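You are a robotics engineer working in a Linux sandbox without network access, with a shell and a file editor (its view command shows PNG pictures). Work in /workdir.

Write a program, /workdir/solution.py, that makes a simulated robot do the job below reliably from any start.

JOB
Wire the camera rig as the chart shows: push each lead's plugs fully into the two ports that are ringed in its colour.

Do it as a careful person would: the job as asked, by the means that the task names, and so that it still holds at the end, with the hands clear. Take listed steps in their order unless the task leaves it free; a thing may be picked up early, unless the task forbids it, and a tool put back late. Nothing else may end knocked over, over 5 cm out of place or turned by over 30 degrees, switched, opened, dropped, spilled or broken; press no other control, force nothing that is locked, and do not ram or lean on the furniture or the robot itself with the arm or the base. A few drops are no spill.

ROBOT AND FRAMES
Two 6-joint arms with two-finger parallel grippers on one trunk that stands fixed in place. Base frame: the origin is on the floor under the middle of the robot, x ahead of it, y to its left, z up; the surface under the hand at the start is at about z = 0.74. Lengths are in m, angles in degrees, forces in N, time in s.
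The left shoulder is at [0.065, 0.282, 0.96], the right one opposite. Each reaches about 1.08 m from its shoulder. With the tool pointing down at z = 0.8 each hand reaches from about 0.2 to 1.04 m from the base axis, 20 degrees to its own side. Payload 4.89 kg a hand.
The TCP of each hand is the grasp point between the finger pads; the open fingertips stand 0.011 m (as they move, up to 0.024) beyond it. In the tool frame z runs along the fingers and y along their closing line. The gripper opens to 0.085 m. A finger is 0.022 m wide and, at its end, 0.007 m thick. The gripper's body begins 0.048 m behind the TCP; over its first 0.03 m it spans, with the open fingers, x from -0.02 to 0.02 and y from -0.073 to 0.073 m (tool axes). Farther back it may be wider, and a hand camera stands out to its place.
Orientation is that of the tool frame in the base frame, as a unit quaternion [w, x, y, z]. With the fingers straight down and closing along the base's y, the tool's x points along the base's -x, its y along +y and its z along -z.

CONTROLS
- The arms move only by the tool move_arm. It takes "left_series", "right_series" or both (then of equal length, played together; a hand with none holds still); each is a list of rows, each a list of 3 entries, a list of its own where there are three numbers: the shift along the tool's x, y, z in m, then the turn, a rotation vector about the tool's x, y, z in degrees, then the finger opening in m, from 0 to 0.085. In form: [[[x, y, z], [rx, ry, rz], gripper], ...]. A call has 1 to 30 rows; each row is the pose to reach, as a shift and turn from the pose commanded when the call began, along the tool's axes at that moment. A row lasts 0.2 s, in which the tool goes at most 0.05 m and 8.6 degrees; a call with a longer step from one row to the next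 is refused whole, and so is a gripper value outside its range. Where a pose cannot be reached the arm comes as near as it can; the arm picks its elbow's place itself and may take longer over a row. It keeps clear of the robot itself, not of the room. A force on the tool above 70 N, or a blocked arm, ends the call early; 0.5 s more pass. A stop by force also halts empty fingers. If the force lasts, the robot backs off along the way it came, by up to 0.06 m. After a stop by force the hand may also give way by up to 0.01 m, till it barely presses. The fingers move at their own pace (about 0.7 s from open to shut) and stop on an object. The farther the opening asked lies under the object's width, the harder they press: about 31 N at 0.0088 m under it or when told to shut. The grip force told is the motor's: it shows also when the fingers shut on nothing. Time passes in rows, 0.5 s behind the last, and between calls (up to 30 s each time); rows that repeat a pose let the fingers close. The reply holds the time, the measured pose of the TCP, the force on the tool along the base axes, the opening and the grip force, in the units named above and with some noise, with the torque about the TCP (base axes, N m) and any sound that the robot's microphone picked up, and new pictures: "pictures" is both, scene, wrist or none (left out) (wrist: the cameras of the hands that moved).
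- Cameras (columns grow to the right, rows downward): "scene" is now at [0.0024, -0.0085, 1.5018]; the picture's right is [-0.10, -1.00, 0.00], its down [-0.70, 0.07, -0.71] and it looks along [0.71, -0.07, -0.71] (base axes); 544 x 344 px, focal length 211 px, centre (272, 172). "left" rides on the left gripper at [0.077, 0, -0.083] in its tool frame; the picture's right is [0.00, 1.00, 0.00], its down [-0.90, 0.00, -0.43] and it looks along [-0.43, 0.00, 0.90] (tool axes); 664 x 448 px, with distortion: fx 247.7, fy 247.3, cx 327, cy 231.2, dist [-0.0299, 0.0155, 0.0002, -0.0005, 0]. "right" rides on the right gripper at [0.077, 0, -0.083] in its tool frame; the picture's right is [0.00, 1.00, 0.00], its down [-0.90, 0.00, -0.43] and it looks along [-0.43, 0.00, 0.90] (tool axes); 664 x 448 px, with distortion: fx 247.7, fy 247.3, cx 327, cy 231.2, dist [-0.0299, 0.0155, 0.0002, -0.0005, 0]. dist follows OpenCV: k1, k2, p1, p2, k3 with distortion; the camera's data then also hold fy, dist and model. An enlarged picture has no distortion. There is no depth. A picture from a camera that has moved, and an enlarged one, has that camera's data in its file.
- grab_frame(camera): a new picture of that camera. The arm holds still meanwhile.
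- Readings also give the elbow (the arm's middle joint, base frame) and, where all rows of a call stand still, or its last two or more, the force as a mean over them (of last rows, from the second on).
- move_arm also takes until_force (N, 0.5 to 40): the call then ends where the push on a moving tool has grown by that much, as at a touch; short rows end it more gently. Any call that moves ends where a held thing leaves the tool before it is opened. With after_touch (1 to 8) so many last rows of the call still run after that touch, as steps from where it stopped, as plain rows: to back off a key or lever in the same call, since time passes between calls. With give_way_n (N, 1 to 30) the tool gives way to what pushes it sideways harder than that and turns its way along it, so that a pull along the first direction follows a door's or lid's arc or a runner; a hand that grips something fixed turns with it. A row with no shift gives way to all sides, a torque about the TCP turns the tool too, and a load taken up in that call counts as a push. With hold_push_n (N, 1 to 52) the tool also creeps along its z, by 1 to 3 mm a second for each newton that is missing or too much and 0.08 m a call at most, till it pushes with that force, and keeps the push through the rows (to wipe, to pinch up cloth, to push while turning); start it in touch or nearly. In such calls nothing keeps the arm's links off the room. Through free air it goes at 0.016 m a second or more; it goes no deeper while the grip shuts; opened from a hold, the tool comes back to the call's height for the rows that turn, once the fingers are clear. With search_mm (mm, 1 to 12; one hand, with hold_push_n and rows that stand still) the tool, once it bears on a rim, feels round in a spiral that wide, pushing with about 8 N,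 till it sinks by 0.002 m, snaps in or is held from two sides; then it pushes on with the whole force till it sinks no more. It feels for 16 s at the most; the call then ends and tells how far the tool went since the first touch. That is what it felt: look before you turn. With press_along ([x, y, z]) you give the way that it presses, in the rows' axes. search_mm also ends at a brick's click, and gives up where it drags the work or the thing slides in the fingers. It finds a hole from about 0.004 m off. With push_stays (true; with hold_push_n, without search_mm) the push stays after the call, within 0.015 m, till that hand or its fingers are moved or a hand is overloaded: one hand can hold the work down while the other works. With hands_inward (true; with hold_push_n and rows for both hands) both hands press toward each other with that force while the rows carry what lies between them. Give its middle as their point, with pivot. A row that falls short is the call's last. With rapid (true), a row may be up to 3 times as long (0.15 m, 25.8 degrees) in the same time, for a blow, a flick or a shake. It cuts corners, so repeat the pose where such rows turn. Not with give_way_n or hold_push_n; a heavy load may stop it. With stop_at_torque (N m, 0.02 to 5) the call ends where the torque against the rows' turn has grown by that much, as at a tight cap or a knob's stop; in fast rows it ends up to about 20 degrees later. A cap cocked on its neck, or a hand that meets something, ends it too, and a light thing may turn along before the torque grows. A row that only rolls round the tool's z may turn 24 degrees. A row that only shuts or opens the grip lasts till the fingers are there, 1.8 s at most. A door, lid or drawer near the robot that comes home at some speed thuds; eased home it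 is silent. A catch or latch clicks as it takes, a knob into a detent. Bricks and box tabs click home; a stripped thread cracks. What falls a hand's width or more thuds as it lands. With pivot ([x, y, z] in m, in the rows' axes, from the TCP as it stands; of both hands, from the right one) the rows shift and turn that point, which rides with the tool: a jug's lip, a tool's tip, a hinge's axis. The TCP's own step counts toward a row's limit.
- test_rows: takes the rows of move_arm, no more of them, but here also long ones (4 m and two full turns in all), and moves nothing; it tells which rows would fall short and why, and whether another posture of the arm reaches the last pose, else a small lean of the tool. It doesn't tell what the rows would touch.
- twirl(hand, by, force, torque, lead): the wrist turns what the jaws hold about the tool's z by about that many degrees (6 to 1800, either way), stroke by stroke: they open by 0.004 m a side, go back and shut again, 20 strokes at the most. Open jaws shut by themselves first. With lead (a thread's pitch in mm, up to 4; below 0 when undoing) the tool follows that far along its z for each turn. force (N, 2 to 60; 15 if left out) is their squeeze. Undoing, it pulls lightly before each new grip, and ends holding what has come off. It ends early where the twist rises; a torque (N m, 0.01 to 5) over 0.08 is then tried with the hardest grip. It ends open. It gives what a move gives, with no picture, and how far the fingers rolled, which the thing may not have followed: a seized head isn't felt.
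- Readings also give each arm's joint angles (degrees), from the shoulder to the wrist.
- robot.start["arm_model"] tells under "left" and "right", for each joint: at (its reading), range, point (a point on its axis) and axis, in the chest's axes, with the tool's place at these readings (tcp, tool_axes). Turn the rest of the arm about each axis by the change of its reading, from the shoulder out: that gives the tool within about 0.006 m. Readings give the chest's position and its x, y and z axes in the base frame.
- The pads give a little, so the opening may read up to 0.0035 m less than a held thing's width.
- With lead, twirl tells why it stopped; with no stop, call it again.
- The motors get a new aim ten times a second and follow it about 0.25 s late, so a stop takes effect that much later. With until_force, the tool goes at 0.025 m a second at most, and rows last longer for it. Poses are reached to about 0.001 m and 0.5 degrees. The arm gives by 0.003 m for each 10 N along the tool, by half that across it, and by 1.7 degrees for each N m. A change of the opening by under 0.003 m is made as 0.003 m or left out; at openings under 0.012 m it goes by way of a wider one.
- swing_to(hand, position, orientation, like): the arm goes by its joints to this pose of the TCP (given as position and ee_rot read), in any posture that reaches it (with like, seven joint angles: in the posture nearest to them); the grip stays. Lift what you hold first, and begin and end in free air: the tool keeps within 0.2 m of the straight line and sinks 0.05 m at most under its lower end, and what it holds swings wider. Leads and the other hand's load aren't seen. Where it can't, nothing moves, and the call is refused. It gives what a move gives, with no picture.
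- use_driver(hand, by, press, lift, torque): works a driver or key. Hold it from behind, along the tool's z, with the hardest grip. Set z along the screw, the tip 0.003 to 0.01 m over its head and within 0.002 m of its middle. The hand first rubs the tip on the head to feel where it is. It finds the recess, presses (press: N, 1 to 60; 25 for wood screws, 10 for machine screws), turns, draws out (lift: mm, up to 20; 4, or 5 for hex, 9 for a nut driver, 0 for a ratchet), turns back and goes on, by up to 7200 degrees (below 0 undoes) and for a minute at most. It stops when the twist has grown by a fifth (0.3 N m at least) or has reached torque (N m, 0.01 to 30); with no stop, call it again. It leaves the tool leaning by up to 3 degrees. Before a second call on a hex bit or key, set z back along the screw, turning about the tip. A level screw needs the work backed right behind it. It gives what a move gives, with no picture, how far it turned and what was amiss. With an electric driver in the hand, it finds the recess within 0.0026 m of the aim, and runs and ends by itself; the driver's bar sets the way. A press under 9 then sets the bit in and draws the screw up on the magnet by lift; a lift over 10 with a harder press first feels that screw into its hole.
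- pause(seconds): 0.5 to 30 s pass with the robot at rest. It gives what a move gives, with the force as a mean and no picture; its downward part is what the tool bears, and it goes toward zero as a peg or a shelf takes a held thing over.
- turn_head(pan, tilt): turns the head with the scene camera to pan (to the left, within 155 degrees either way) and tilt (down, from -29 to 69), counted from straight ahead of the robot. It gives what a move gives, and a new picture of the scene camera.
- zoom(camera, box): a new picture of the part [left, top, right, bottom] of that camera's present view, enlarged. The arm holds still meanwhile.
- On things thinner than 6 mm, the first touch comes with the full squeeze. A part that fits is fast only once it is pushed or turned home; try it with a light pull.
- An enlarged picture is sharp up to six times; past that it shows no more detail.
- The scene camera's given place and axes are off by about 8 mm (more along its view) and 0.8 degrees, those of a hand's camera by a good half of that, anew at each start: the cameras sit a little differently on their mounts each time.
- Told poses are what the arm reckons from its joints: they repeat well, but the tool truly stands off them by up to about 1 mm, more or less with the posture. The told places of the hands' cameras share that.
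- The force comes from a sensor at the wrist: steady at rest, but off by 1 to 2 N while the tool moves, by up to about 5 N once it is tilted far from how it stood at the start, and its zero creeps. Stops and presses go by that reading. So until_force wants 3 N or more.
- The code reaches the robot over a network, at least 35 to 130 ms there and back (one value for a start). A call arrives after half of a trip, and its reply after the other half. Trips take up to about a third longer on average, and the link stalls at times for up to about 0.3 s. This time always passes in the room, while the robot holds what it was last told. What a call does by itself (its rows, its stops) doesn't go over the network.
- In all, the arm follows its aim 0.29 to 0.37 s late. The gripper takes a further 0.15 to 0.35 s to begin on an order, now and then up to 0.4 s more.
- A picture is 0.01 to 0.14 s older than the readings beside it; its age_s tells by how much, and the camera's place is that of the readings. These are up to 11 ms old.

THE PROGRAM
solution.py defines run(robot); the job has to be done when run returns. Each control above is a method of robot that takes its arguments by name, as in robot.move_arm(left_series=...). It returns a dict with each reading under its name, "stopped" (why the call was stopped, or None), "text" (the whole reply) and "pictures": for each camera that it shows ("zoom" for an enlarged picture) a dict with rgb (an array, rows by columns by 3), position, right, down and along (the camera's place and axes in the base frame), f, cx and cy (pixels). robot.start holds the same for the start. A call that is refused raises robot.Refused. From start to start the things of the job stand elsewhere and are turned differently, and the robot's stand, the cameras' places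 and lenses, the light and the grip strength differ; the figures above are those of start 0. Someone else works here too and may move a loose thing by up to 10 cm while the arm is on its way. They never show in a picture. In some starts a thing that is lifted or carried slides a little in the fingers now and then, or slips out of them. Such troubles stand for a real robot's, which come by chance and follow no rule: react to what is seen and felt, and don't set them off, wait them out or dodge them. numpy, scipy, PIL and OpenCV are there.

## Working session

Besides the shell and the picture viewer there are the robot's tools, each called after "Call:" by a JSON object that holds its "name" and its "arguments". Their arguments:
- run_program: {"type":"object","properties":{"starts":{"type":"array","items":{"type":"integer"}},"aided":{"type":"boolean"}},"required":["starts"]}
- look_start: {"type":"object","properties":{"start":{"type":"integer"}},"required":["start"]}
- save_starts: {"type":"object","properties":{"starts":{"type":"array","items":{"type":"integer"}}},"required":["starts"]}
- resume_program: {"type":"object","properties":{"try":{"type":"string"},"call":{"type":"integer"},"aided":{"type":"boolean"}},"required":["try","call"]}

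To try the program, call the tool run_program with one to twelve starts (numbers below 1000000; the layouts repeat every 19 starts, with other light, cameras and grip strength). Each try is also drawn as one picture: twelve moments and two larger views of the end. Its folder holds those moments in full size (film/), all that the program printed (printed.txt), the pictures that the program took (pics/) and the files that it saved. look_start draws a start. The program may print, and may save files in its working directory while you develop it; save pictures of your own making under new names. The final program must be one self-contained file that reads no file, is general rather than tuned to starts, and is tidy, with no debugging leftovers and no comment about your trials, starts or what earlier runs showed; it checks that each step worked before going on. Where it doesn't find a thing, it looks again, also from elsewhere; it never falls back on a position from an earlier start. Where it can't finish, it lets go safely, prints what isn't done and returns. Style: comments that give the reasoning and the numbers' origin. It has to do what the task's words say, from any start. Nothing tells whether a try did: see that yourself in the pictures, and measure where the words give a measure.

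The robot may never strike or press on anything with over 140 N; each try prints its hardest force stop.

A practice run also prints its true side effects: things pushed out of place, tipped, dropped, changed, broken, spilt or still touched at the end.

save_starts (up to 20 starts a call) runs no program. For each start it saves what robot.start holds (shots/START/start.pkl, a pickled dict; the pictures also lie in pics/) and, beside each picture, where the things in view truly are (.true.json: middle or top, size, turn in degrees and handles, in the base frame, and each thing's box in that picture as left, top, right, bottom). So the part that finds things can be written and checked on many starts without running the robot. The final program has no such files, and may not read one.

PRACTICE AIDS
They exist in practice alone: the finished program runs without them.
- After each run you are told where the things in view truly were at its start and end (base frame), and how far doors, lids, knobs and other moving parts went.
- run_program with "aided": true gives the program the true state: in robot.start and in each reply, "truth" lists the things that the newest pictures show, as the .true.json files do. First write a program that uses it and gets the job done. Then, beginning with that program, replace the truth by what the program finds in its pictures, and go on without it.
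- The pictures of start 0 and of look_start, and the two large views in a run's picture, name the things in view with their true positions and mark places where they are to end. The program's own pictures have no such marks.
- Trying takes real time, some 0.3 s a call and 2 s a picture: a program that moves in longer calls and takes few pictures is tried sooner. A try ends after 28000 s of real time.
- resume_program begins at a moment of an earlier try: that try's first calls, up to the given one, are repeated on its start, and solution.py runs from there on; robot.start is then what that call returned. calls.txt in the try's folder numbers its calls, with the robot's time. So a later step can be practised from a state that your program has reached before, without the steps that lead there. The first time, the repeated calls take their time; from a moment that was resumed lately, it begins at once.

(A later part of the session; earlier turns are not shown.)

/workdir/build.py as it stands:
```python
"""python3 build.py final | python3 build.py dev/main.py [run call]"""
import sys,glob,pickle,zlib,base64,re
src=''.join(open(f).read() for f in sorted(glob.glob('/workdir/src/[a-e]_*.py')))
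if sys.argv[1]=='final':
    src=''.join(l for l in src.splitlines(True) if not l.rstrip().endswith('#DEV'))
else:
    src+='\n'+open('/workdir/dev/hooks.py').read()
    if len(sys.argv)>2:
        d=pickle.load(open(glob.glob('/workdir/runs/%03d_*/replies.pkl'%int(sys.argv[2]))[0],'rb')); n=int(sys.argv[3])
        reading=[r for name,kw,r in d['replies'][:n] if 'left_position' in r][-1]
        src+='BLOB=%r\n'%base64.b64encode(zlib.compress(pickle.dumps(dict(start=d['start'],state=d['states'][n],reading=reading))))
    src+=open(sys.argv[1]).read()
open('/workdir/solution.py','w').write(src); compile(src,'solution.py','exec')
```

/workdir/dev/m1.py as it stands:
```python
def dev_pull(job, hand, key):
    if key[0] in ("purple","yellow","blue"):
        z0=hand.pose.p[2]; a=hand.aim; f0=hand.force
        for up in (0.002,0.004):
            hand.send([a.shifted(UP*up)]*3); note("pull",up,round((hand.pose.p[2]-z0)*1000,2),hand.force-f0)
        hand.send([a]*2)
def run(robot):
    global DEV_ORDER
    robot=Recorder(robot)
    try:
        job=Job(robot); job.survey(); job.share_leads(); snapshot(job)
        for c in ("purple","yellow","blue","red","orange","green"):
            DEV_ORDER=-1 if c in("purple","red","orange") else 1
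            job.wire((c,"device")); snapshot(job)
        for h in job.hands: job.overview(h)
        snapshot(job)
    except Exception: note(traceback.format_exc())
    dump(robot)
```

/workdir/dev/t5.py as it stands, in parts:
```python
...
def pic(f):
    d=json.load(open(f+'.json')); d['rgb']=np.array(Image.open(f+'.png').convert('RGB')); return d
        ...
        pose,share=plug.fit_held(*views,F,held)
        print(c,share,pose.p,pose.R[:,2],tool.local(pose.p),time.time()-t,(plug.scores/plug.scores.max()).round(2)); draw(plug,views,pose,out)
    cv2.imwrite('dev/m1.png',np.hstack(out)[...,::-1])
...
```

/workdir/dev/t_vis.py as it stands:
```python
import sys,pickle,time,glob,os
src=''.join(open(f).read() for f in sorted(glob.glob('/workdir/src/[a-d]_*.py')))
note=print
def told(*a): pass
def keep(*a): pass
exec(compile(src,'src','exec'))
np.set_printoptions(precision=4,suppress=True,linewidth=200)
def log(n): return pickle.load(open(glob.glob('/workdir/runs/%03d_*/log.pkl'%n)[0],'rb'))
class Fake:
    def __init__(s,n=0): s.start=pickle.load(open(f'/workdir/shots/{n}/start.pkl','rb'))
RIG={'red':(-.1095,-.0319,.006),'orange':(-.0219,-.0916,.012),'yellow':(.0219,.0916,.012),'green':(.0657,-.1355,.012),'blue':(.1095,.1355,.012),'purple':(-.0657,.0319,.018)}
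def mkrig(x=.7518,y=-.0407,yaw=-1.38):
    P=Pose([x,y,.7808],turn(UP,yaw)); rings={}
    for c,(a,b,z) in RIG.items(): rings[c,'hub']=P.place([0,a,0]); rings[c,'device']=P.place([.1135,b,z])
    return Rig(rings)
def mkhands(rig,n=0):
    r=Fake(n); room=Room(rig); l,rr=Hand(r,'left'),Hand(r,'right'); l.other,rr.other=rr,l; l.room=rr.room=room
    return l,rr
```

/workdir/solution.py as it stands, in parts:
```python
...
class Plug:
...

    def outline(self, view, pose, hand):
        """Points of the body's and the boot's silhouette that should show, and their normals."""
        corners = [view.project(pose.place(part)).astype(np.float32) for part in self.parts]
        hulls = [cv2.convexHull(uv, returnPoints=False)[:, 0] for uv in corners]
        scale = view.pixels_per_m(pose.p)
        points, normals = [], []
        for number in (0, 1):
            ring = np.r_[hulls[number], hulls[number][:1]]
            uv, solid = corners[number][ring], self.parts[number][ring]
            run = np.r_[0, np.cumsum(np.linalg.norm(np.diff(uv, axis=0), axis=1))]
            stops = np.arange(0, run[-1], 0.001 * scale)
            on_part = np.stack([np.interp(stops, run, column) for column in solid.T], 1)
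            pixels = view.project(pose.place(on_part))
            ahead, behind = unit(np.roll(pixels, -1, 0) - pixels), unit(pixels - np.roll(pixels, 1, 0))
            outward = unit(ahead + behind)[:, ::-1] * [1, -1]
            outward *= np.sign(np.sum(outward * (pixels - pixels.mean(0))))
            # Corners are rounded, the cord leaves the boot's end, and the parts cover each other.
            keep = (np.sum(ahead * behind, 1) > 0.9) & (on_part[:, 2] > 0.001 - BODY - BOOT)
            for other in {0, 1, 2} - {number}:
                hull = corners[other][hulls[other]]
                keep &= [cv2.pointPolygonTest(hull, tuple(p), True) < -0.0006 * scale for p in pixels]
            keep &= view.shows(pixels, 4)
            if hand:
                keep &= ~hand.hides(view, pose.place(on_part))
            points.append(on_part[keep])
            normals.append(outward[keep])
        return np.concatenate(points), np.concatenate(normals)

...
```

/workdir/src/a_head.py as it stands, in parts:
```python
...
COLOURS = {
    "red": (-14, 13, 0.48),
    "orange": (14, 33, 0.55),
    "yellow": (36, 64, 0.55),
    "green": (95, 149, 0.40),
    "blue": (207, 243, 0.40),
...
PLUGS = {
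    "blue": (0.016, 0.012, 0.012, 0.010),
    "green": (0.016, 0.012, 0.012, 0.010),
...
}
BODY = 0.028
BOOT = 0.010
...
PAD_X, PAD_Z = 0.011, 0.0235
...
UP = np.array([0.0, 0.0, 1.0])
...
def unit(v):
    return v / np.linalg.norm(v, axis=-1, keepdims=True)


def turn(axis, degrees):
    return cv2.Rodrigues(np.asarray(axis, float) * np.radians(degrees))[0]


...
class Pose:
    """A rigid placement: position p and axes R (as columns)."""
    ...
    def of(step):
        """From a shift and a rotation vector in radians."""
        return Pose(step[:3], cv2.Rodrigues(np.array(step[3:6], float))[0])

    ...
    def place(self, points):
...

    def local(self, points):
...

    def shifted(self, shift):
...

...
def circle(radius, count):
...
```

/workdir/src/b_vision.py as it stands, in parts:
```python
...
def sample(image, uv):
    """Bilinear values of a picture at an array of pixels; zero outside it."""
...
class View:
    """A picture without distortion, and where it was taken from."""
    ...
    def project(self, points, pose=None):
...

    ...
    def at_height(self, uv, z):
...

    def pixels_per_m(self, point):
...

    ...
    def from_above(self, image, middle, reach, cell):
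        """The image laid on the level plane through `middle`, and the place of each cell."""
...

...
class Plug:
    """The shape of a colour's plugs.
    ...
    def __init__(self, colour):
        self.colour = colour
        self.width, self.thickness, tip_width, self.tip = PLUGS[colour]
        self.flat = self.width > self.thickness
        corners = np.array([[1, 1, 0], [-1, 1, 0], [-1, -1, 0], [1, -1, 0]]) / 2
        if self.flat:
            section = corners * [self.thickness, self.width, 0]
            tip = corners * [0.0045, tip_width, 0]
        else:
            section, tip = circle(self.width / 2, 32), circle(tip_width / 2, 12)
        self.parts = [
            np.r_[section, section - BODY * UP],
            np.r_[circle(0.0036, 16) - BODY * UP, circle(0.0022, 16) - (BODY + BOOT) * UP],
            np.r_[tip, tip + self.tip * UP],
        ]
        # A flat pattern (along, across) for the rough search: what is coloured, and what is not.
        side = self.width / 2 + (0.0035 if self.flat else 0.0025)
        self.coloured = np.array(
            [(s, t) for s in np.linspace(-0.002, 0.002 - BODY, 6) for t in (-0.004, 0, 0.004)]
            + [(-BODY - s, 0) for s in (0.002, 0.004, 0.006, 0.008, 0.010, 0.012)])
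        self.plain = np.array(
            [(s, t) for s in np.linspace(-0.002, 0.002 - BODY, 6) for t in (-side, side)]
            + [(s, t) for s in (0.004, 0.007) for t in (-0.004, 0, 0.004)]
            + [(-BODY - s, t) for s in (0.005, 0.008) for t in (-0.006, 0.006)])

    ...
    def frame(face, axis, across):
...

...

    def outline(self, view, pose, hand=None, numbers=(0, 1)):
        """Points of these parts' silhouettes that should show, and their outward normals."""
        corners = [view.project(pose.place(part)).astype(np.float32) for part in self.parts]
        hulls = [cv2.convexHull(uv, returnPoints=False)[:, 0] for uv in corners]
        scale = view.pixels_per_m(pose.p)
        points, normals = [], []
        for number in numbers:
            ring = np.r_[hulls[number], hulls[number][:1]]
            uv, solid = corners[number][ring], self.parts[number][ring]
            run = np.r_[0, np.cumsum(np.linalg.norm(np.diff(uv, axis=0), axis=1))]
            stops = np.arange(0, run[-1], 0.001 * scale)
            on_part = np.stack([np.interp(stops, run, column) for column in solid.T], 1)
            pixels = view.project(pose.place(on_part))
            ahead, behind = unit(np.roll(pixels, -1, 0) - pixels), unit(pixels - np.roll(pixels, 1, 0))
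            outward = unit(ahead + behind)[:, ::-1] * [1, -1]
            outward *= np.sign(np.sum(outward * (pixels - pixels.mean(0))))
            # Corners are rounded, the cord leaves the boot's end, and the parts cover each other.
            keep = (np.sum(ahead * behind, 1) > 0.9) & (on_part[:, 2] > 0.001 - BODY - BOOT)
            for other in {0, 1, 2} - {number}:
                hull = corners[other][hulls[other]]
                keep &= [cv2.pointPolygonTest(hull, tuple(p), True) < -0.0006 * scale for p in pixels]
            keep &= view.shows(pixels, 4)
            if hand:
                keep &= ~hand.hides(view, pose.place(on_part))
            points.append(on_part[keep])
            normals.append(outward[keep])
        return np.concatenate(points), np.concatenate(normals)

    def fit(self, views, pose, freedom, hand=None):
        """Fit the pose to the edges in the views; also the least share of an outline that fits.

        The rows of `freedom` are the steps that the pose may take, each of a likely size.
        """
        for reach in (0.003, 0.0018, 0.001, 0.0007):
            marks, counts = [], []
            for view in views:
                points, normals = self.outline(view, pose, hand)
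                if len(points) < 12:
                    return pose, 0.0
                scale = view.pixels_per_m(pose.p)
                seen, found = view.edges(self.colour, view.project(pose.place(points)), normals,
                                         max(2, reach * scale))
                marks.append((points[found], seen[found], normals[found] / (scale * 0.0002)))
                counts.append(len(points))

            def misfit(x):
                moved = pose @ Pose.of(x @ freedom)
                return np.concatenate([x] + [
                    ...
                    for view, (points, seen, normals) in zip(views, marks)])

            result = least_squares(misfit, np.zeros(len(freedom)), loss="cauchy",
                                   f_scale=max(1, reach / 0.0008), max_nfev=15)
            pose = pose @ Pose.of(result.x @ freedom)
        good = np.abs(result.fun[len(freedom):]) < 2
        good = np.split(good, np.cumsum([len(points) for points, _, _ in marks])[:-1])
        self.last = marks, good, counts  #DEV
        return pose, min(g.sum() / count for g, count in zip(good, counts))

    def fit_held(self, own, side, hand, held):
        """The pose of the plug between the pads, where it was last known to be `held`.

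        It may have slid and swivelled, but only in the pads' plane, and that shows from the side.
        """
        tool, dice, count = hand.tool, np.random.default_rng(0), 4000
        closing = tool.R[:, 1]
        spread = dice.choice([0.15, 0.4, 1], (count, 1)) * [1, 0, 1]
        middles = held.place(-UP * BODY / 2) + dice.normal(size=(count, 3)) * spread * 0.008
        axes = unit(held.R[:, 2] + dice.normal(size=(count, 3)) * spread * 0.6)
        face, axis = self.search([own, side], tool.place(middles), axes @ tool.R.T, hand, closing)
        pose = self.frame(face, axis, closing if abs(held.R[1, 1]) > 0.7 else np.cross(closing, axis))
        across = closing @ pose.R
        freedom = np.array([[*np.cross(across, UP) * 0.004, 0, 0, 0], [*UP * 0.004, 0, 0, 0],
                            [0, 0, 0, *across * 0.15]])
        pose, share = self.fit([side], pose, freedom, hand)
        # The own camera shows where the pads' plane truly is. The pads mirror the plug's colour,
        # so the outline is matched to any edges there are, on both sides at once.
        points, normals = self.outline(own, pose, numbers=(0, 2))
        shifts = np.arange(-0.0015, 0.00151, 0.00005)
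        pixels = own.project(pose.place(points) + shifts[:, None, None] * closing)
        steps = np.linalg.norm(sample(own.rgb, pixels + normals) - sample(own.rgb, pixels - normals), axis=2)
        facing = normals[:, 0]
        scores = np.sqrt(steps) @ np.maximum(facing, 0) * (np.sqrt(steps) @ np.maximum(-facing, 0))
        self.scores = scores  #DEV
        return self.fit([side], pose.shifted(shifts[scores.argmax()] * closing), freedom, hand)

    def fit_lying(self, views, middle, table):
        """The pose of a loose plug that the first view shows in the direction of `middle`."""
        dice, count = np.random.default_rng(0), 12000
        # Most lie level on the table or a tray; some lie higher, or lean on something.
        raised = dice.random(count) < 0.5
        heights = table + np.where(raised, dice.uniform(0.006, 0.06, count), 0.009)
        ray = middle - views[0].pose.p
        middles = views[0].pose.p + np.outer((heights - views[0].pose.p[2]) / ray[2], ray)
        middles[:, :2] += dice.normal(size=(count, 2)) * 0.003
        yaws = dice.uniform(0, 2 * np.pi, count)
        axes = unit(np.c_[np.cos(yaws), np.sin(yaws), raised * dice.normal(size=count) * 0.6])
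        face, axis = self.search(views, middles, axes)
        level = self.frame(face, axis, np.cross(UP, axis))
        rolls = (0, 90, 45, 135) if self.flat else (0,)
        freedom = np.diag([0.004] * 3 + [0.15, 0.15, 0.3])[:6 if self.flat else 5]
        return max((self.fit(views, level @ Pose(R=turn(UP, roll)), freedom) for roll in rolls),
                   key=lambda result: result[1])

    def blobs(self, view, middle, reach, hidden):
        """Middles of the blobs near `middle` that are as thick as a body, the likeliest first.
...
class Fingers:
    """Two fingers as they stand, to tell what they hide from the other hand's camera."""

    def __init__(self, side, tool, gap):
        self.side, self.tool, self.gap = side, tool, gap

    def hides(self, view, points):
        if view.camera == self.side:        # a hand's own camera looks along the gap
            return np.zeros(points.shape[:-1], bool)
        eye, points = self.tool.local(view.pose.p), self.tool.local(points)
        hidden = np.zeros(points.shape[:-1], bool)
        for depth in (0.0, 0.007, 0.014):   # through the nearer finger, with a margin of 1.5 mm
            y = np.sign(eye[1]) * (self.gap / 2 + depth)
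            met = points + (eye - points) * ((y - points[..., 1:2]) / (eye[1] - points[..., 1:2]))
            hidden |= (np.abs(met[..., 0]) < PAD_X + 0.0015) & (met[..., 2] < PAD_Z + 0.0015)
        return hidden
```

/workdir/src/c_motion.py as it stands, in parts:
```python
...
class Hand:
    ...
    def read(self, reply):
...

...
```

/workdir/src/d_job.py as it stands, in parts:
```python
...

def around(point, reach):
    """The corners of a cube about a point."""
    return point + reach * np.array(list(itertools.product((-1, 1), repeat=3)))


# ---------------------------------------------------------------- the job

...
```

View /workdir/dev/m1.png

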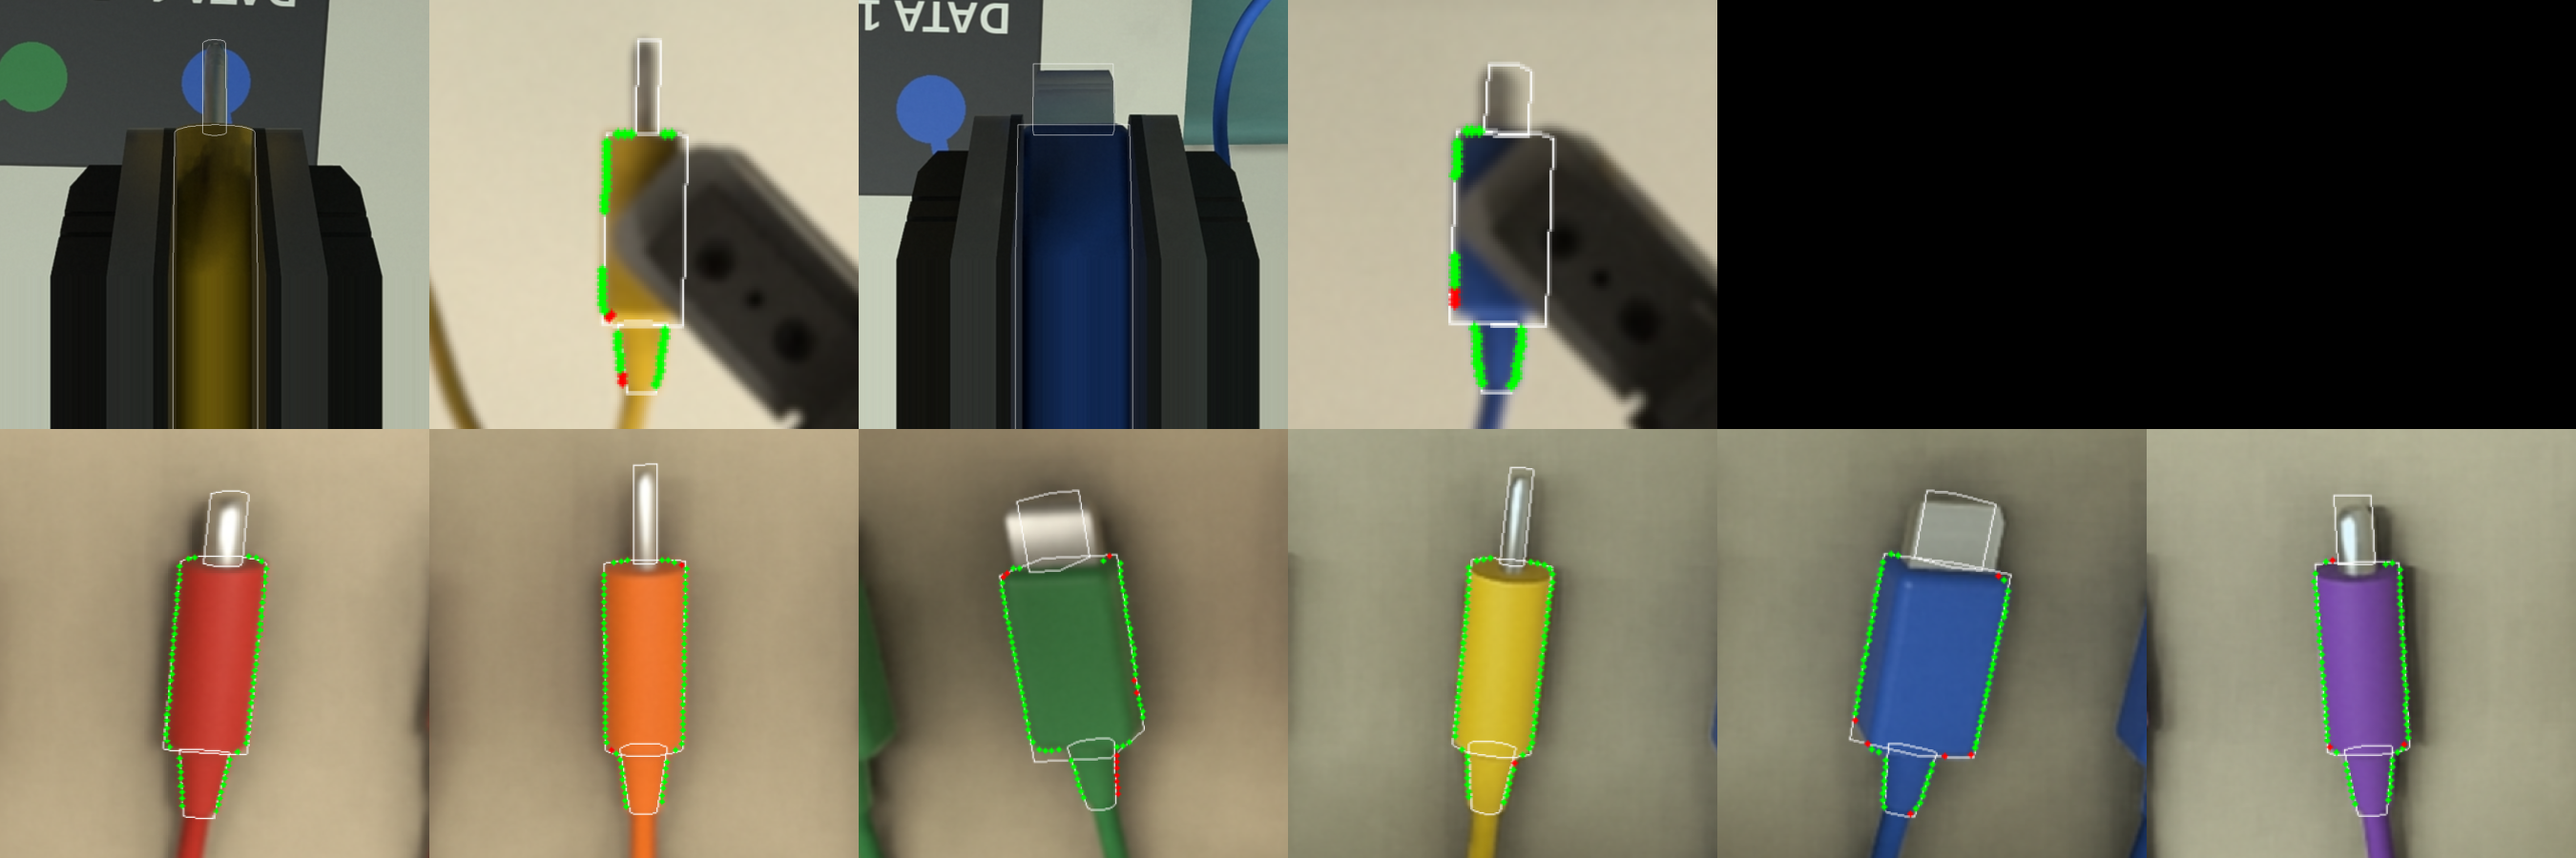

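```bash
cd /workdir; cat > dev/t6.py <<'E'
__name__='x'
exec(open('/workdir/dev/t5.py').read())
M={'left':Pose.of(np.r_[-.0011,.0003,-.0073,np.radians([.68,.05,-.08])]),'right':Pose.of(np.r_[-.0037,.0002,-.0022,np.radians([.57,-.31,.4])])}
out=[]
for f in sorted(glob.glob('runs/003*/pics/01[26]_zoom.png')):
    p=pic(f[:-4]); cam='left' if p['position'][1]>0 else 'right'; v=View(p,cam,M[cam]); print(v.pose.p)
    for c in COLOURS:
        plug=Plug(c)
        bs=plug.blobs(v,v.at_height(v.centre,.75),.15,[])
        for b in bs[:2]:
            pose,share=plug.fit_lying([v],b,.74)
            mid=v.at_height(v.project(pose.place(-UP*.014)),.75)
            print(c,mid,np.degrees(np.arctan2(*(mid-v.pose.p)[[0,2]]*[1,-1])).round(),np.degrees(np.arctan2(*(mid-v.pose.p)[[1,2]]*[1,-1])).round())
            if b is bs[0]:
                im,g=v.from_above(v.rgb,mid,.03,.00015); im=(im*255).astype(np.uint8).copy()
                for k in range(-30,30,2): im[int(200+k/.15),:12 if k%10 else 400:2]=255; im[:12 if k%10 else 30,int(200+k/.15)]=255
                out.append(im)
cv2.imwrite('dev/m1.png',np.vstack([np.hstack(out[:3]),np.hstack(out[3:])])[...,::-1])
E
python3 dev/t6.py; cat dev/dim.py | head -50
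```

```text
[ 0.5831 -0.3832  0.9454]
red [ 0.639  -0.3163  0.75  ] 16.0 19.0
red [ 0.6372 -0.2764  0.75  ] 15.0 29.0
orange [ 0.6402 -0.3583  0.75  ] 16.0 7.0
orange [ 0.6417 -0.3982  0.75  ] 17.0 -4.0
green [ 0.6445 -0.4403  0.75  ] 17.0 -16.0
green [ 0.6462 -0.4803  0.75  ] 18.0 -26.0
[0.58   0.2884 0.9502]
yellow [0.6591 0.3105 0.75  ] 22.0 6.0
yellow [0.6569 0.2706 0.75  ] 21.0 -5.0
blue [0.6621 0.3526 0.75  ] 22.0 18.0
blue [0.664  0.3922 0.75  ] 23.0 27.0
purple [0.6549 0.2286 0.75  ] 20.0 -17.0
purple [0.6531 0.1888 0.75  ] 20.0 -26.0
import numpy as np, pickle, cv2, json
from scipy.spatial.transform import Rotation as Rot
np.set_printoptions(precision=3,suppress=True,linewidth=200)
# orthographic re-projection of side views onto the tool's x-z plane (y=0), with a 10 mm grid
L=pickle.load(open('runs/007_start0/log.pkl','rb'))
cor={'right':([-3.3e-3,-0.47e-3,-0.5e-3],[0.4165,-0.3143,0.35]),'left':([-0.7e-3,-0.08e-3,-6.19e-3],[0.5856,0.0687,-0.191])}
def cam(p):
    C=np.array(p['position']); R=np.stack([p['right'],p['down'],p['along']],1); t,r=cor[p['cam']]
    return C+R@t,R@Rot.from_rotvec(np.radians(r)).as_matrix()
def warp(p,O,A,B,ar,br,res):
    a=np.arange(*ar,res); b=np.arange(*br,res)
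    X=O+a[None,:,None]*A+b[:,None,None]*B; C,R=cam(p); x=(X-C)@R
    im=cv2.remap(p['rgb'],(x[...,0]/x[...,2]*p['f']+p['cx']-.5).astype(np.float32),(x[...,1]/x[...,2]*p['f']+p['cy']-.5).astype(np.float32),cv2.INTER_CUBIC)
    return im,a,b
def grid(im,a,b,step):
    im=im.copy()
    for v in np.arange(np.ceil(a[0]/step)*step,a[-1],step):
        k=int(round((v-a[0])/(a[1]-a[0]))); im[:,k]=im[:,k]*.5+(np.array([255,0,0]) if abs(v)<1e-6 else np.array([0,200,255]))*.5
        cv2.putText(im,'%d'%round(v*1000),(k+2,12),0,.35,(255,0,255))
    for v in np.arange(np.ceil(b[0]/step)*step,b[-1],step):
        k=int(round((v-b[0])/(b[1]-b[0]))); im[k]=im[k]*.5+(np.array([255,0,0]) if abs(v)<1e-6 else np.array([0,200,255]))*.5
        cv2.putText(im,'%d'%round(v*1000),(2,k-2),0,.35,(255,0,255))
    return im
p,R=L[0]['tool']
im,a,b=warp(L[1],p,R[:,2],R[:,0],(-0.2,0.06),(-0.06,0.12),0.00025)
cv2.imwrite('dev/m1.png',grid(im,a,b,0.02)[...,::-1])
L=pickle.load(open('runs/004_start0/log.pkl','rb'))
yaw=np.radians(-1.297); A=np.array([np.sin(yaw),-np.cos(yaw),0]); B=-np.array([np.cos(yaw),np.sin(yaw),0])
O=np.array([0.7518,-0.0405,0.7805])
ims=[]
for dz in(0,-0.03):
    im,a,b=warp(L[4],O+[0,0,dz],A,B,(-0.24,0.24),(-0.24,0.08),0.0006); ims.append(grid(im,a,b,0.04))
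cv2.imwrite('dev/m1.png',np.hstack(ims)[...,::-1])
L=pickle.load(open('runs/007_start0/log.pkl','rb'))
im,a,b=warp(L[1],O+A*0.16,-B,np.array([0,0,-1.]),(-0.08,0.24),(-0.05,0.06),0.0004)
a1=cv2.imread('dev/m1.png'); im=grid(im,a,b,0.02)[...,::-1]
cv2.imwrite('dev/m1.png',np.vstack([a1,np.pad(im,((0,0),(0,a1.shape[1]-im.shape[1]),(0,0)))]))
```

View /workdir/dev/m1.png

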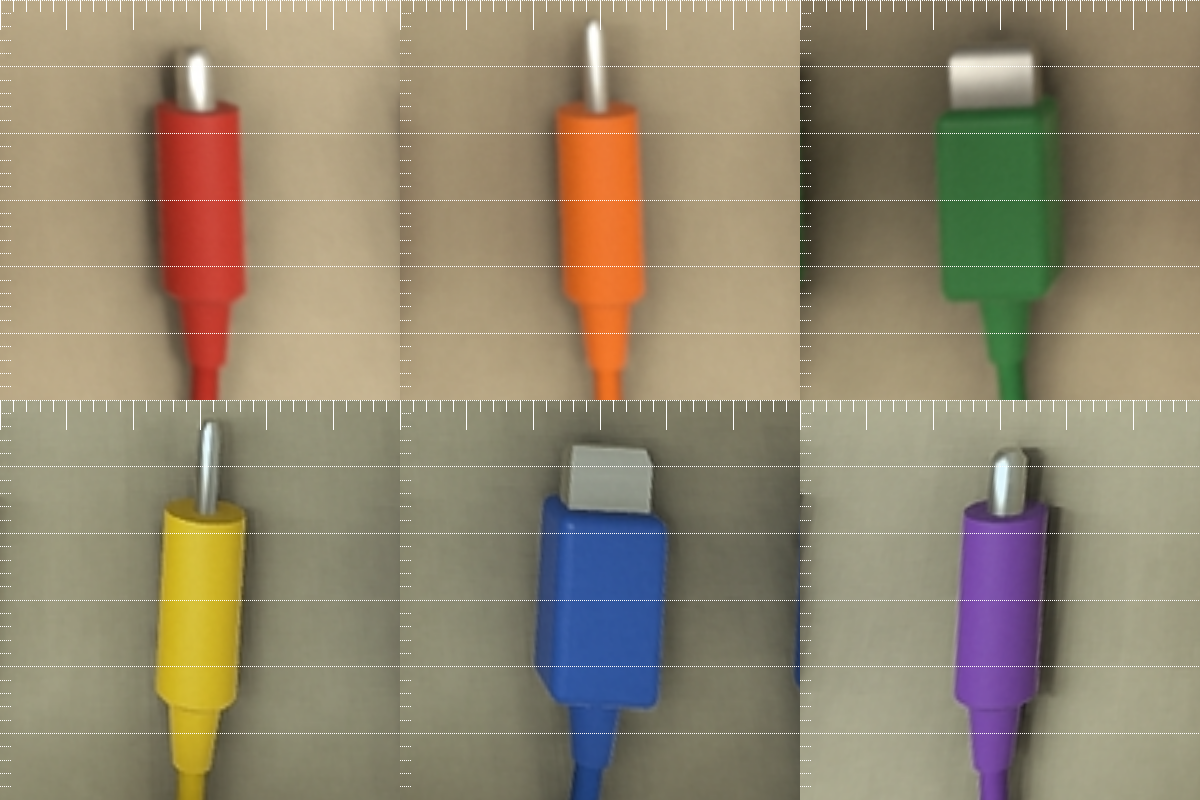

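```bash
cd /workdir; cat > dev/t7.py <<'E'
__name__='x'
exec(open('/workdir/dev/t5.py').read())
from scipy.optimize import minimize
M={'left':Pose.of(np.r_[-.0011,.0003,-.0073,np.radians([.68,.05,-.08])]),'right':Pose.of(np.r_[-.0037,.0002,-.0022,np.radians([.57,-.31,.4])])}
items=[]
for f in sorted(glob.glob('runs/003*/pics/01[26]_zoom.png')):
    p=pic(f[:-4]); cam='left' if p['position'][1]>0 else 'right'; v=View(p,cam,M[cam])
    for c in COLOURS:
        plug=Plug(c)
        for b in plug.blobs(v,v.at_height(v.centre,.75),.15,[])[:2]:
            pose,share=plug.fit_lying([v],b,.74)
            mid=v.at_height(v.project(pose.place(-UP*.014)),.75)
            ax=turn(UP,-3 if cam=='left' else 2)@[-1,0,0]
            items.append((v,plug,plug.frame(mid+ax*.0135,ax,np.cross(UP,ax))))
ball=unit(np.array([d for d in itertools.product((-1,0,1),repeat=3) if any(d)],float))
def parts(plug,L,w,t,r,r0,r1):
    if plug.flat:
        core=np.array(list(itertools.product((r-t/2,t/2-r),(r-w/2,w/2-r),(-r,r-L))))
        body=(core[:,None]+ball*r).reshape(-1,3)
    else: s=circle(w/2,32); body=np.r_[s,s-L*UP]
    return [body,np.r_[circle(r0,16)-L*UP,circle(r1,16)-(L+.010)*UP],plug.parts[2]]
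for flat in (False,True):
  for cam in ('left','right'):
    its=[list(i) for i in items if i[1].flat==flat and i[0].camera==cam]
    d=np.array([27,16 if flat else 12,12,1.2,3.8,2.6])
    for it in range(4):
        marks=[]
        for i in its:
            v,plug,pose=i; plug.parts=parts(plug,*d/1000); BODY=d[0]/1000
            i[2],sh=plug.fit([v],pose,np.array([[0,.003,0,0,0,0],[0,0,.003,0,0,0],[0,0,0,.1,0,0]]))
            marks.append(plug.last[0][0][1][plug.last[1][0]|True])
        def res(x):
            out=[(x[:6]-[27,16 if flat else 12,12,1.2,3.8,2.6])/[3,1,.1,1,1,1]*.1]
            for k,((v,plug,pose),seen) in enumerate(zip(its,marks)):
                P=pose@Pose.of([0,x[6+3*k]/1000,x[7+3*k]/1000,x[8+3*k]/20,0,0]); ds=[]
                for part in parts(plug,*x[:6]/1000)[:2]:
                    h=cv2.convexHull(v.project(P.place(part)).astype(np.float32)); ds.append([cv2.pointPolygonTest(h,tuple(map(float,s)),True) for s in seen])
                out.append(np.max(ds,0)/v.pixels_per_m(P.p)*1000)
            return np.concatenate(out)
        r=least_squares(res,np.r_[d,np.zeros(3*len(its))+.5]-np.r_[np.zeros(6),np.zeros(3*len(its))+.49],loss='cauchy',f_scale=.15,jac=lambda x:np.stack([(res(x+e*.02)-res(x-e*.02))/.04 for e in np.eye(len(x))],1)); d=r.x[:6]
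    print(flat,cam,d,np.median(abs(r.fun)),np.sqrt(np.mean(r.fun**2)))
E
python3 dev/t7.py
```

```text
False left [27.1304 11.8405 12.      1.2     4.0352  2.7653] 0.039119497592532936 0.08531111949411721
False right [27.0285 11.8306 12.      1.2     4.005   2.7586] 0.04506188864492712 0.06144200408827277
True left [27.6186 15.8227 12.2474  1.8198  3.9122  2.6856] 0.036953121948576376 0.05993043004409895
True right [26.9505 14.7119 11.9709  0.4313  4.024   2.7326] 0.0339076756960009 0.09904247130150134
```

```bash
cd /workdir; python3 - <<'E'
s=open('src/a_head.py').read()
s=s.replace('BODY = 0.028','BODY = 0.027').replace('(0.016, 0.012, 0.012, 0.010)','(0.016, 0.012, 0.012, 0.009)')
open('src/a_head.py','w').write(s)
s=open('src/b_vision.py').read()
a=s.index('        corners = np.array([[1, 1, 0]'); b=s.index('        # A flat pattern')
s=s[:a]+'''        if self.flat:                       # a box whose edges are rounded by 1.5 mm
            size = np.array([self.thickness, self.width, BODY])
            ball = unit(np.array([d for d in itertools.product((-1, 0, 1), repeat=3) if any(d)]))
            body = (around(-UP * BODY / 2, size / 2 - 0.0015)[:, None] + ball * 0.0015).reshape(-1, 3)
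            tip = around(UP * self.tip / 2, np.array([0.0045, tip_width, self.tip]) / 2)
        else:
            body = np.r_[circle(self.width / 2, 32), circle(self.width / 2, 32) - BODY * UP]
            tip = np.r_[circle(tip_width / 2, 12), circle(tip_width / 2, 12) + self.tip * UP]
        boot = np.r_[circle(0.004, 16) - BODY * UP, circle(0.00275, 16) - (BODY + BOOT) * UP]
        self.parts = [body, boot, tip]
'''+s[b:]
a=s.index("        pose, share = self.fit([side], pose, freedom, hand)"); b=s.index('    def fit_lying(')
s=s[:a]+"        return self.fit([side], pose, freedom, hand)\n\n"+s[b:]
s=s.replace('''        tool, dice, count = hand.tool, np.random.default_rng(0), 4000
        closing = tool.R[:, 1]
''','''        closing = hand.tool.R[:, 1]
        tool = hand.tool.shifted(hand.middle(own) * closing)
        dice, count = np.random.default_rng(0), 4000
''').replace('''        middles = held.place(-UP * BODY / 2) + dice.normal(size=(count, 3)) * spread * 0.008
        axes = unit(held.R[:, 2] + dice''','''        middles = held.place(-UP * BODY / 2) * [1, 0, 1] + dice.normal(size=(count, 3)) * spread * 0.008
        axes = unit(held.R[:, 2] + dice''')
s=s.replace("def outline(self, view, pose, hand=None, numbers=(0, 1)):\n        \"\"\"Points of these parts' silhouettes that should show, and their outward normals.","def outline(self, view, pose, hand):\n        \"\"\"Points of the body's and the boot's silhouette that should show, and their normals.").replace("for number in numbers:\n            ring","for number in (0, 1):\n            ring")
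s=s.replace('''    """Two fingers as they stand, to tell what they hide from the other hand's camera."""''','''    """Two fingers as they stand: where their own camera sees them, and what they hide."""''')
s=s.replace('''    def hides(self, view, points):''','''    def middle(self, view):
        """How far along the closing line their own camera sees their plane of symmetry.

        The plug's own edges do not serve for this, because the pads mirror its colour.
        """
        step, half = 0.00005, round((self.gap / 2 + 0.009) / 0.00005)
        across = np.arange(-half - 40, half + 41) * step
        points = [[(PAD_X, y, z) for y in across] for z in np.arange(0.004, 0.021, 0.0005)]
        strip = cv2.GaussianBlur(sample(view.rgb, view.project(self.tool.place(points))), (0, 0), 3)
        edges = np.sqrt(np.linalg.norm(np.gradient(strip, axis=1), axis=2)).mean(0)
        windows = [edges[n:n + 2 * half + 1] for n in range(81)]
        self.scores = [np.corrcoef(window, window[::-1])[0, 1] for window in windows]  #DEV
        return (np.argmax([np.corrcoef(window, window[::-1])[0, 1] for window in windows]) - 40) * step

    def hides(self, view, points):''')
open('src/b_vision.py','w').write(s)
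s=open('src/d_job.py').read()
a=s.index('def around('); b=s.index('# ---------------------------------------------------------------- the job')
fn=s[a:b]; s=s[:a]+s[b:]; open('src/d_job.py','w').write(s)
open('src/a_head.py','a').write('\n\n'+fn.replace('a cube about a point','a box that reaches so far from a point').rstrip()+'\n')
s=open('dev/t5.py').read().replace('(plug.scores/plug.scores.max()).round(2)','np.round(F.scores,2)[::2]'); open('dev/t5.py','w').write(s)
E
python3 dev/t5.py | tail -n +9
```

```text
register [1, 9] 10 rig mm/deg [ 0.99 -0.05 -0.02] nudges [-0.6  1.2  0.2 -0.4 -0.2 -0.   0.7  1.1  0.4 -0.1  0.6 -0.9]
True 0.07828760147094727
yellow 0.9318181818181818 [0.8679 0.0478 0.8468] [-0.0331 -0.0017 -0.9995] [ 0.0029 -0.0003  0.032 ] 0.19325804710388184 [-0.11 -0.07 -0.05 -0.06 -0.07 -0.07 -0.03  0.02  0.09  0.08 -0.05 -0.19 -0.24 -0.2  -0.07  0.22  0.61  0.68  0.34 -0.02 -0.18 -0.19 -0.1   0.08  0.27  0.32  0.25  0.17  0.06 -0.05 -0.15 -0.23 -0.28
 -0.3  -0.3  -0.28 -0.24 -0.2  -0.19 -0.17 -0.05]
register [2, 8] 10 rig mm/deg [-0.05 -0.14  0.03] nudges [-0.7  0.5  0.6 -0.2 -0.2 -0.1  0.8  1.3  0.5  0.3  0.7 -0.8]
True 0.07067036628723145
blue 0.7631578947368421 [0.867  0.0909 0.8375] [-0.0331  0.008  -0.9994] [ 0.0032 -0.0006  0.0301] 0.20324373245239258 [-0.05 -0.    0.06  0.12  0.21  0.31  0.37  0.35  0.25  0.15  0.1   0.1   0.2   0.45  0.69  0.62  0.32  0.12  0.04 -0.03 -0.07 -0.05 -0.01 -0.05 -0.11 -0.12 -0.14 -0.16 -0.16 -0.15 -0.16 -0.19 -0.21
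 -0.19 -0.16 -0.15 -0.14 -0.08  0.05  0.13  0.08]
['runs/003_start0/pics/001_zoom.png', 'runs/003_start0/pics/002_zoom.png', 'runs/003_start0/pics/005_zoom.png', 'runs/003_start0/pics/006_zoom.png', 'runs/003_start0/pics/007_zoom.png', 'runs/003_start0/pics/008_zoom.png', 'runs/003_start0/pics/009_zoom.png', 'runs/003_start0/pics/012_zoom.png', 'runs/003_start0/pics/016_zoom.png', 'runs/003_start0/pics/017_zoom.png']
red 1.0 [ 0.6395 -0.3151  0.7464] [-0.9984 -0.0236 -0.0509] [ 0.0238 -0.9997 -0.0019] 0.13038897514343262 2720.282038644391
orange 1.0 [ 0.6403 -0.3582  0.7493] [-0.9989 -0.0379 -0.0284] [ 0.0379 -0.9993  0.0026] 0.10113263130187988 2752.703758269027
green 0.9444444444444444 [ 0.644  -0.4404  0.7499] [-0.9984 -0.0541 -0.0179] [ 0.0515 -0.9909  0.1245] 0.1763143539428711 2735.4670489798245
yellow 1.0 [0.6603 0.3109 0.7463] [-0.993   0.0663 -0.0975] [-0.0666 -0.9978 -0.0008] 0.11198568344116211 2522.810437791132
blue 1.0 [0.6624 0.3526 0.7493] [-0.9987  0.0512  0.0027] [-0.0513 -0.9974 -0.0501] 0.16109108924865723 2558.7055147574843
purple 0.9850746268656716 [0.6562 0.2277 0.7469] [-0.9986  0.0492 -0.017 ] [-0.0492 -0.9988 -0.0007] 0.08908820152282715 2563.335781879931
```

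View /workdir/dev/m1.png

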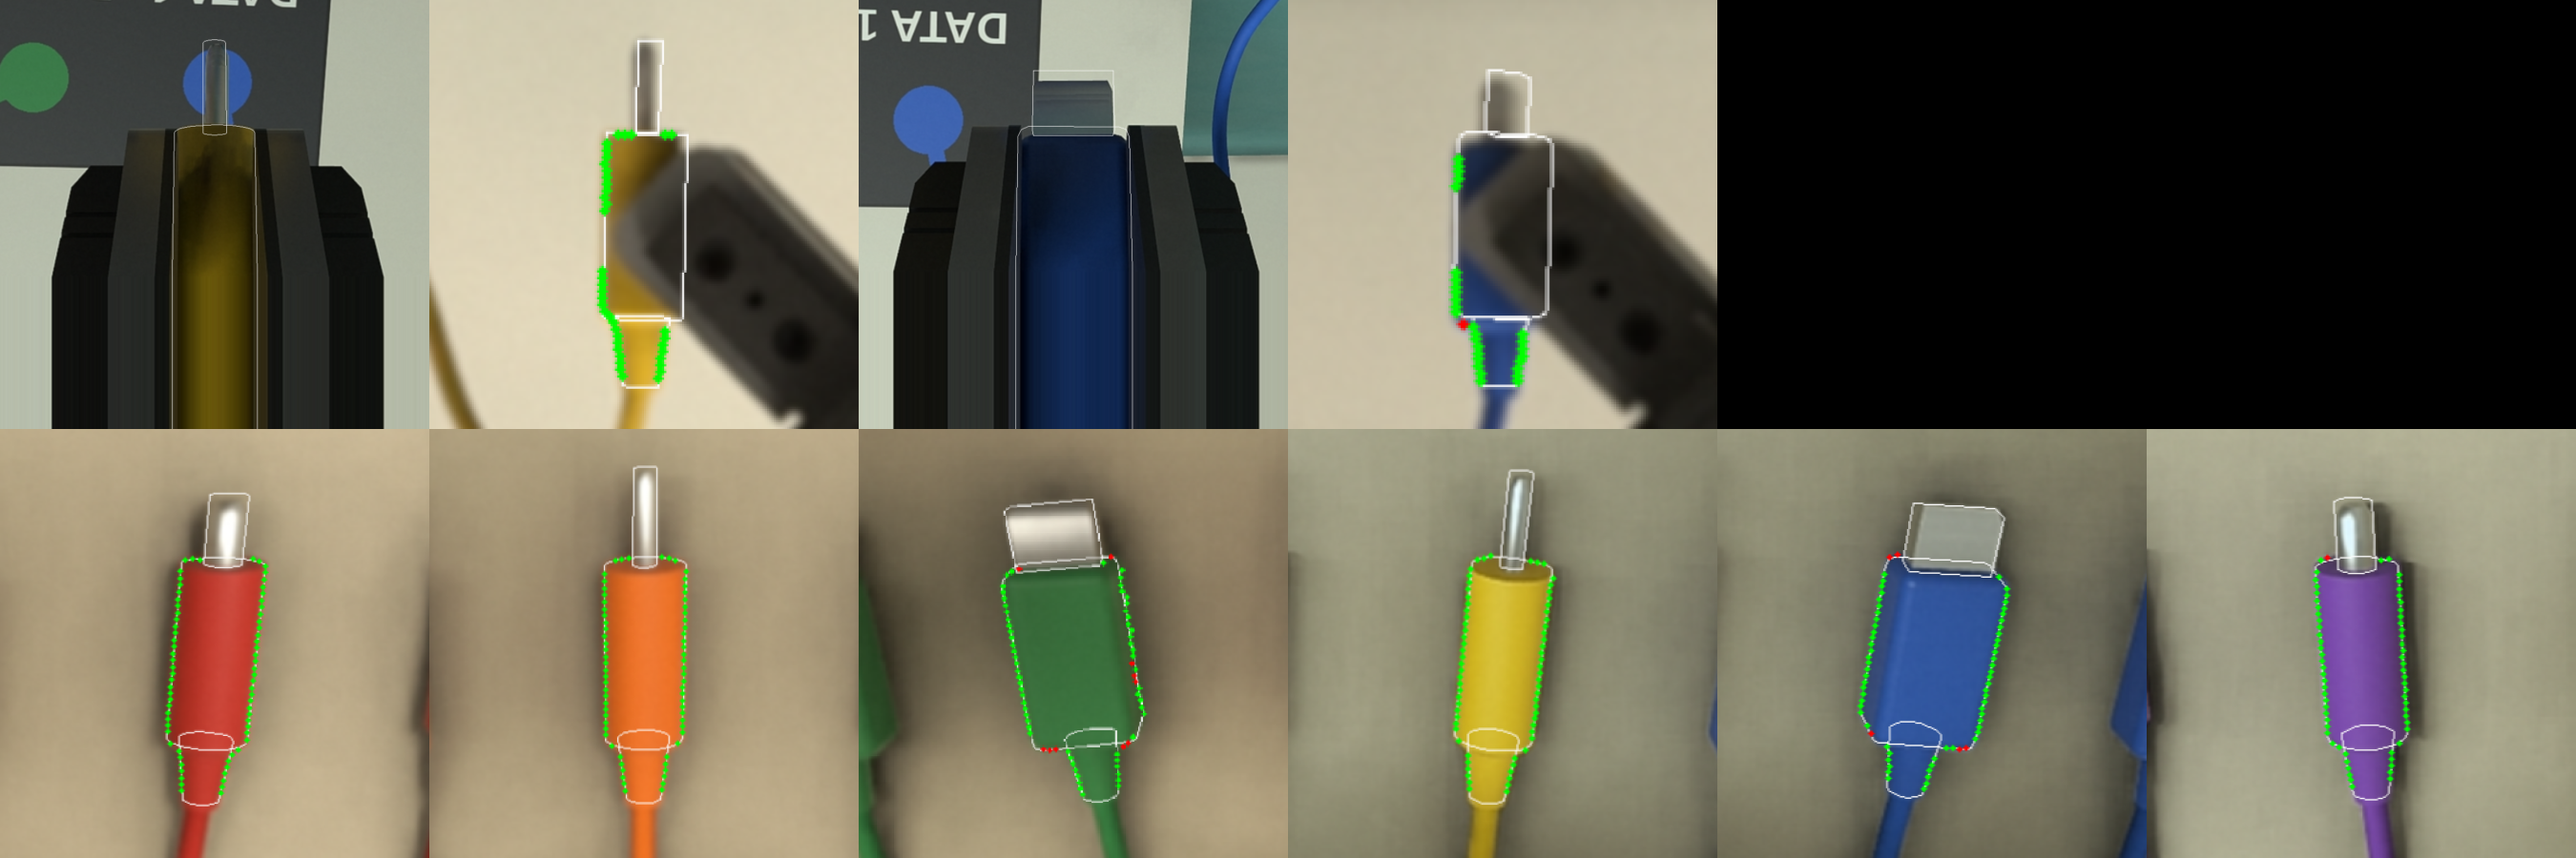

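```bash
cd /workdir; python3 - <<'E'
s=open('src/b_vision.py').read()
s=s.replace('''            keep = (np.sum(ahead * behind, 1) > 0.9) & (on_part[:, 2] > 0.001 - BODY - BOOT)
            for other in {0, 1, 2} - {number}:''','''            keep = (np.sum(ahead * behind, 1) > 0.8) & (on_part[:, 2] > 0.001 - BODY - BOOT)
            for other in [1 - number] + [2] * int(pose.local(view.pose.p)[2] > 0):''')
s=s.replace("# Corners are rounded, the cord leaves the boot's end, and the parts cover each other.","# Corners are blurred, the cord leaves the boot's end, and the parts cover each other.")
s=s.replace('''            if hand:
                keep &= ~hand.hides(view, pose.place(on_part))
''','''            if hand and view.camera == hand.side:       # its sides are lost among the pads
                keep &= (on_part[:, 2] > -0.002) & (np.abs(outward[:, 0]) < 0.5)
            elif hand:
                keep &= ~hand.hides(view, pose.place(on_part))
''')
s=s.replace('''                if len(points) < 12:
                    return pose, 0.0
''','''                if len(points) < 3:
                    return pose, np.zeros(len(views))
''').replace("return pose, min(g.sum() / count for g, count in zip(good, counts))","return pose, np.array([g.sum() for g in good]) / np.maximum(counts, 25)")
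s=s.replace("Fit the pose to the edges in the views; also the least share of an outline that fits.","Fit the pose to the edges in the views; also gives the share of each outline that fits.")
s=s.replace("        return self.fit([side], pose, freedom, hand)\n","        pose, shares = self.fit([own, side], pose, freedom, hand)\n        return pose, shares[1]\n")
s=s.replace('''        return max((self.fit(views, level @ Pose(R=turn(UP, roll)), freedom) for roll in rolls),
                   key=lambda result: result[1])''','''        fits = [self.fit(views, level @ Pose(R=turn(UP, roll)), freedom) for roll in rolls]
        pose, shares = max(fits, key=lambda fit: fit[1].sum())
        return pose, shares.min()''')
open('src/b_vision.py','w').write(s)
E
python3 dev/t5.py | grep -E "^(yellow|blue|red|green)" | cut -c1-120; python3 build.py dev/m1.py
```

```text
yellow 0.9375 [0.8679 0.0478 0.8468] [-0.0329 -0.0017 -0.9995] [ 0.0029 -0.0004  0.0321] 0.18012475967407227 [-0.11 -0.0
blue 0.782608695652174 [0.8671 0.0909 0.8387] [-0.0288  0.0079 -0.9996] [ 0.0023 -0.0006  0.0292] 0.16947436332702637 [-
red 0.9864864864864865 [ 0.6395 -0.3152  0.7466] [-0.9989 -0.0281 -0.038 ] [ 0.0282 -0.9996 -0.0038] 0.09983515739440918
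green 0.9583333333333334 [ 0.6436 -0.4402  0.7506] [-0.9987 -0.0509 -0.0098] [ 0.0491 -0.9893  0.1374] 0.140582084655761
yellow 1.0 [0.6604 0.3109 0.7463] [-0.9933  0.0659 -0.0948] [-0.0661 -0.9978 -0.0007] 0.09454774856567383 2522.940116801
blue 1.0 [0.662  0.3524 0.7499] [-0.9987  0.0509  0.0028] [-0.051  -0.9966 -0.064 ] 0.1463148593902588 2567.856682487688
```

Call:
{"name": "run_program", "arguments": {"starts": [0]}}

```text
start 0: the program ran to its end; ended at 246 s after 174 calls; force stops 0; side effects: none; picture: runs/009_start0/film.png
truly, at the start (base frame, m): blue lead middle [0.781, 0.366, 0.746]; blue plug middle [0.665, 0.392, 0.75], turned -93.0 degrees; blue plug middle [0.663, 0.352, 0.75], turned -93.0 degrees; yellow lead middle [0.777, 0.284, 0.746]; yellow plug middle [0.658, 0.311, 0.75], turned -93.0 degrees; yellow plug middle [0.656, 0.271, 0.75], turned -93.0 degrees; purple lead middle [0.772, 0.202, 0.746]; purple plug middle [0.656, 0.229, 0.75], turned -93.0 degrees; purple plug middle [0.654, 0.189, 0.75], turned -93.0 degrees; red lead middle [0.755, -0.292, 0.746]; red plug middle [0.637, -0.277, 0.75], turned -88.0 degrees; red plug middle [0.639, -0.317, 0.75], turned -88.0 degrees; orange lead middle [0.759, -0.374, 0.746]; orange plug middle [0.638, -0.359, 0.75], turned -88.0 degrees; orange plug middle [0.64, -0.399, 0.75], turned -88.0 degrees; green lead middle [0.762, -0.456, 0.746]
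truly, at the end (base frame, m): blue lead middle [0.913, 0.17, 0.787]; blue plug middle [0.811, 0.286, 0.752], turned -159.0 degrees; blue plug middle [0.869, 0.093, 0.807], turned -92.0 degrees; yellow lead middle [0.886, 0.144, 0.79]; yellow plug middle [0.756, 0.243, 0.75], turned -125.0 degrees; yellow plug middle [0.868, 0.048, 0.805], turned -91.0 degrees; purple lead middle [0.871, 0.09, 0.795]; purple plug middle [0.867, -0.011, 0.814], turned -92.0 degrees; purple plug middle [0.733, 0.173, 0.751], turned 43.0 degrees; red lead middle [0.86, -0.179, 0.79]; red plug middle [0.72, -0.262, 0.751], turned 153.0 degrees; red plug middle [0.865, -0.076, 0.8], turned -90.0 degrees; orange lead middle [0.886, -0.211, 0.795]; orange plug middle [0.759, -0.287, 0.75], turned -55.0 degrees; orange plug middle [0.863, -0.136, 0.804], turned -91.0 degrees; green lead middle [0.898, -0.28, 0.806]
```

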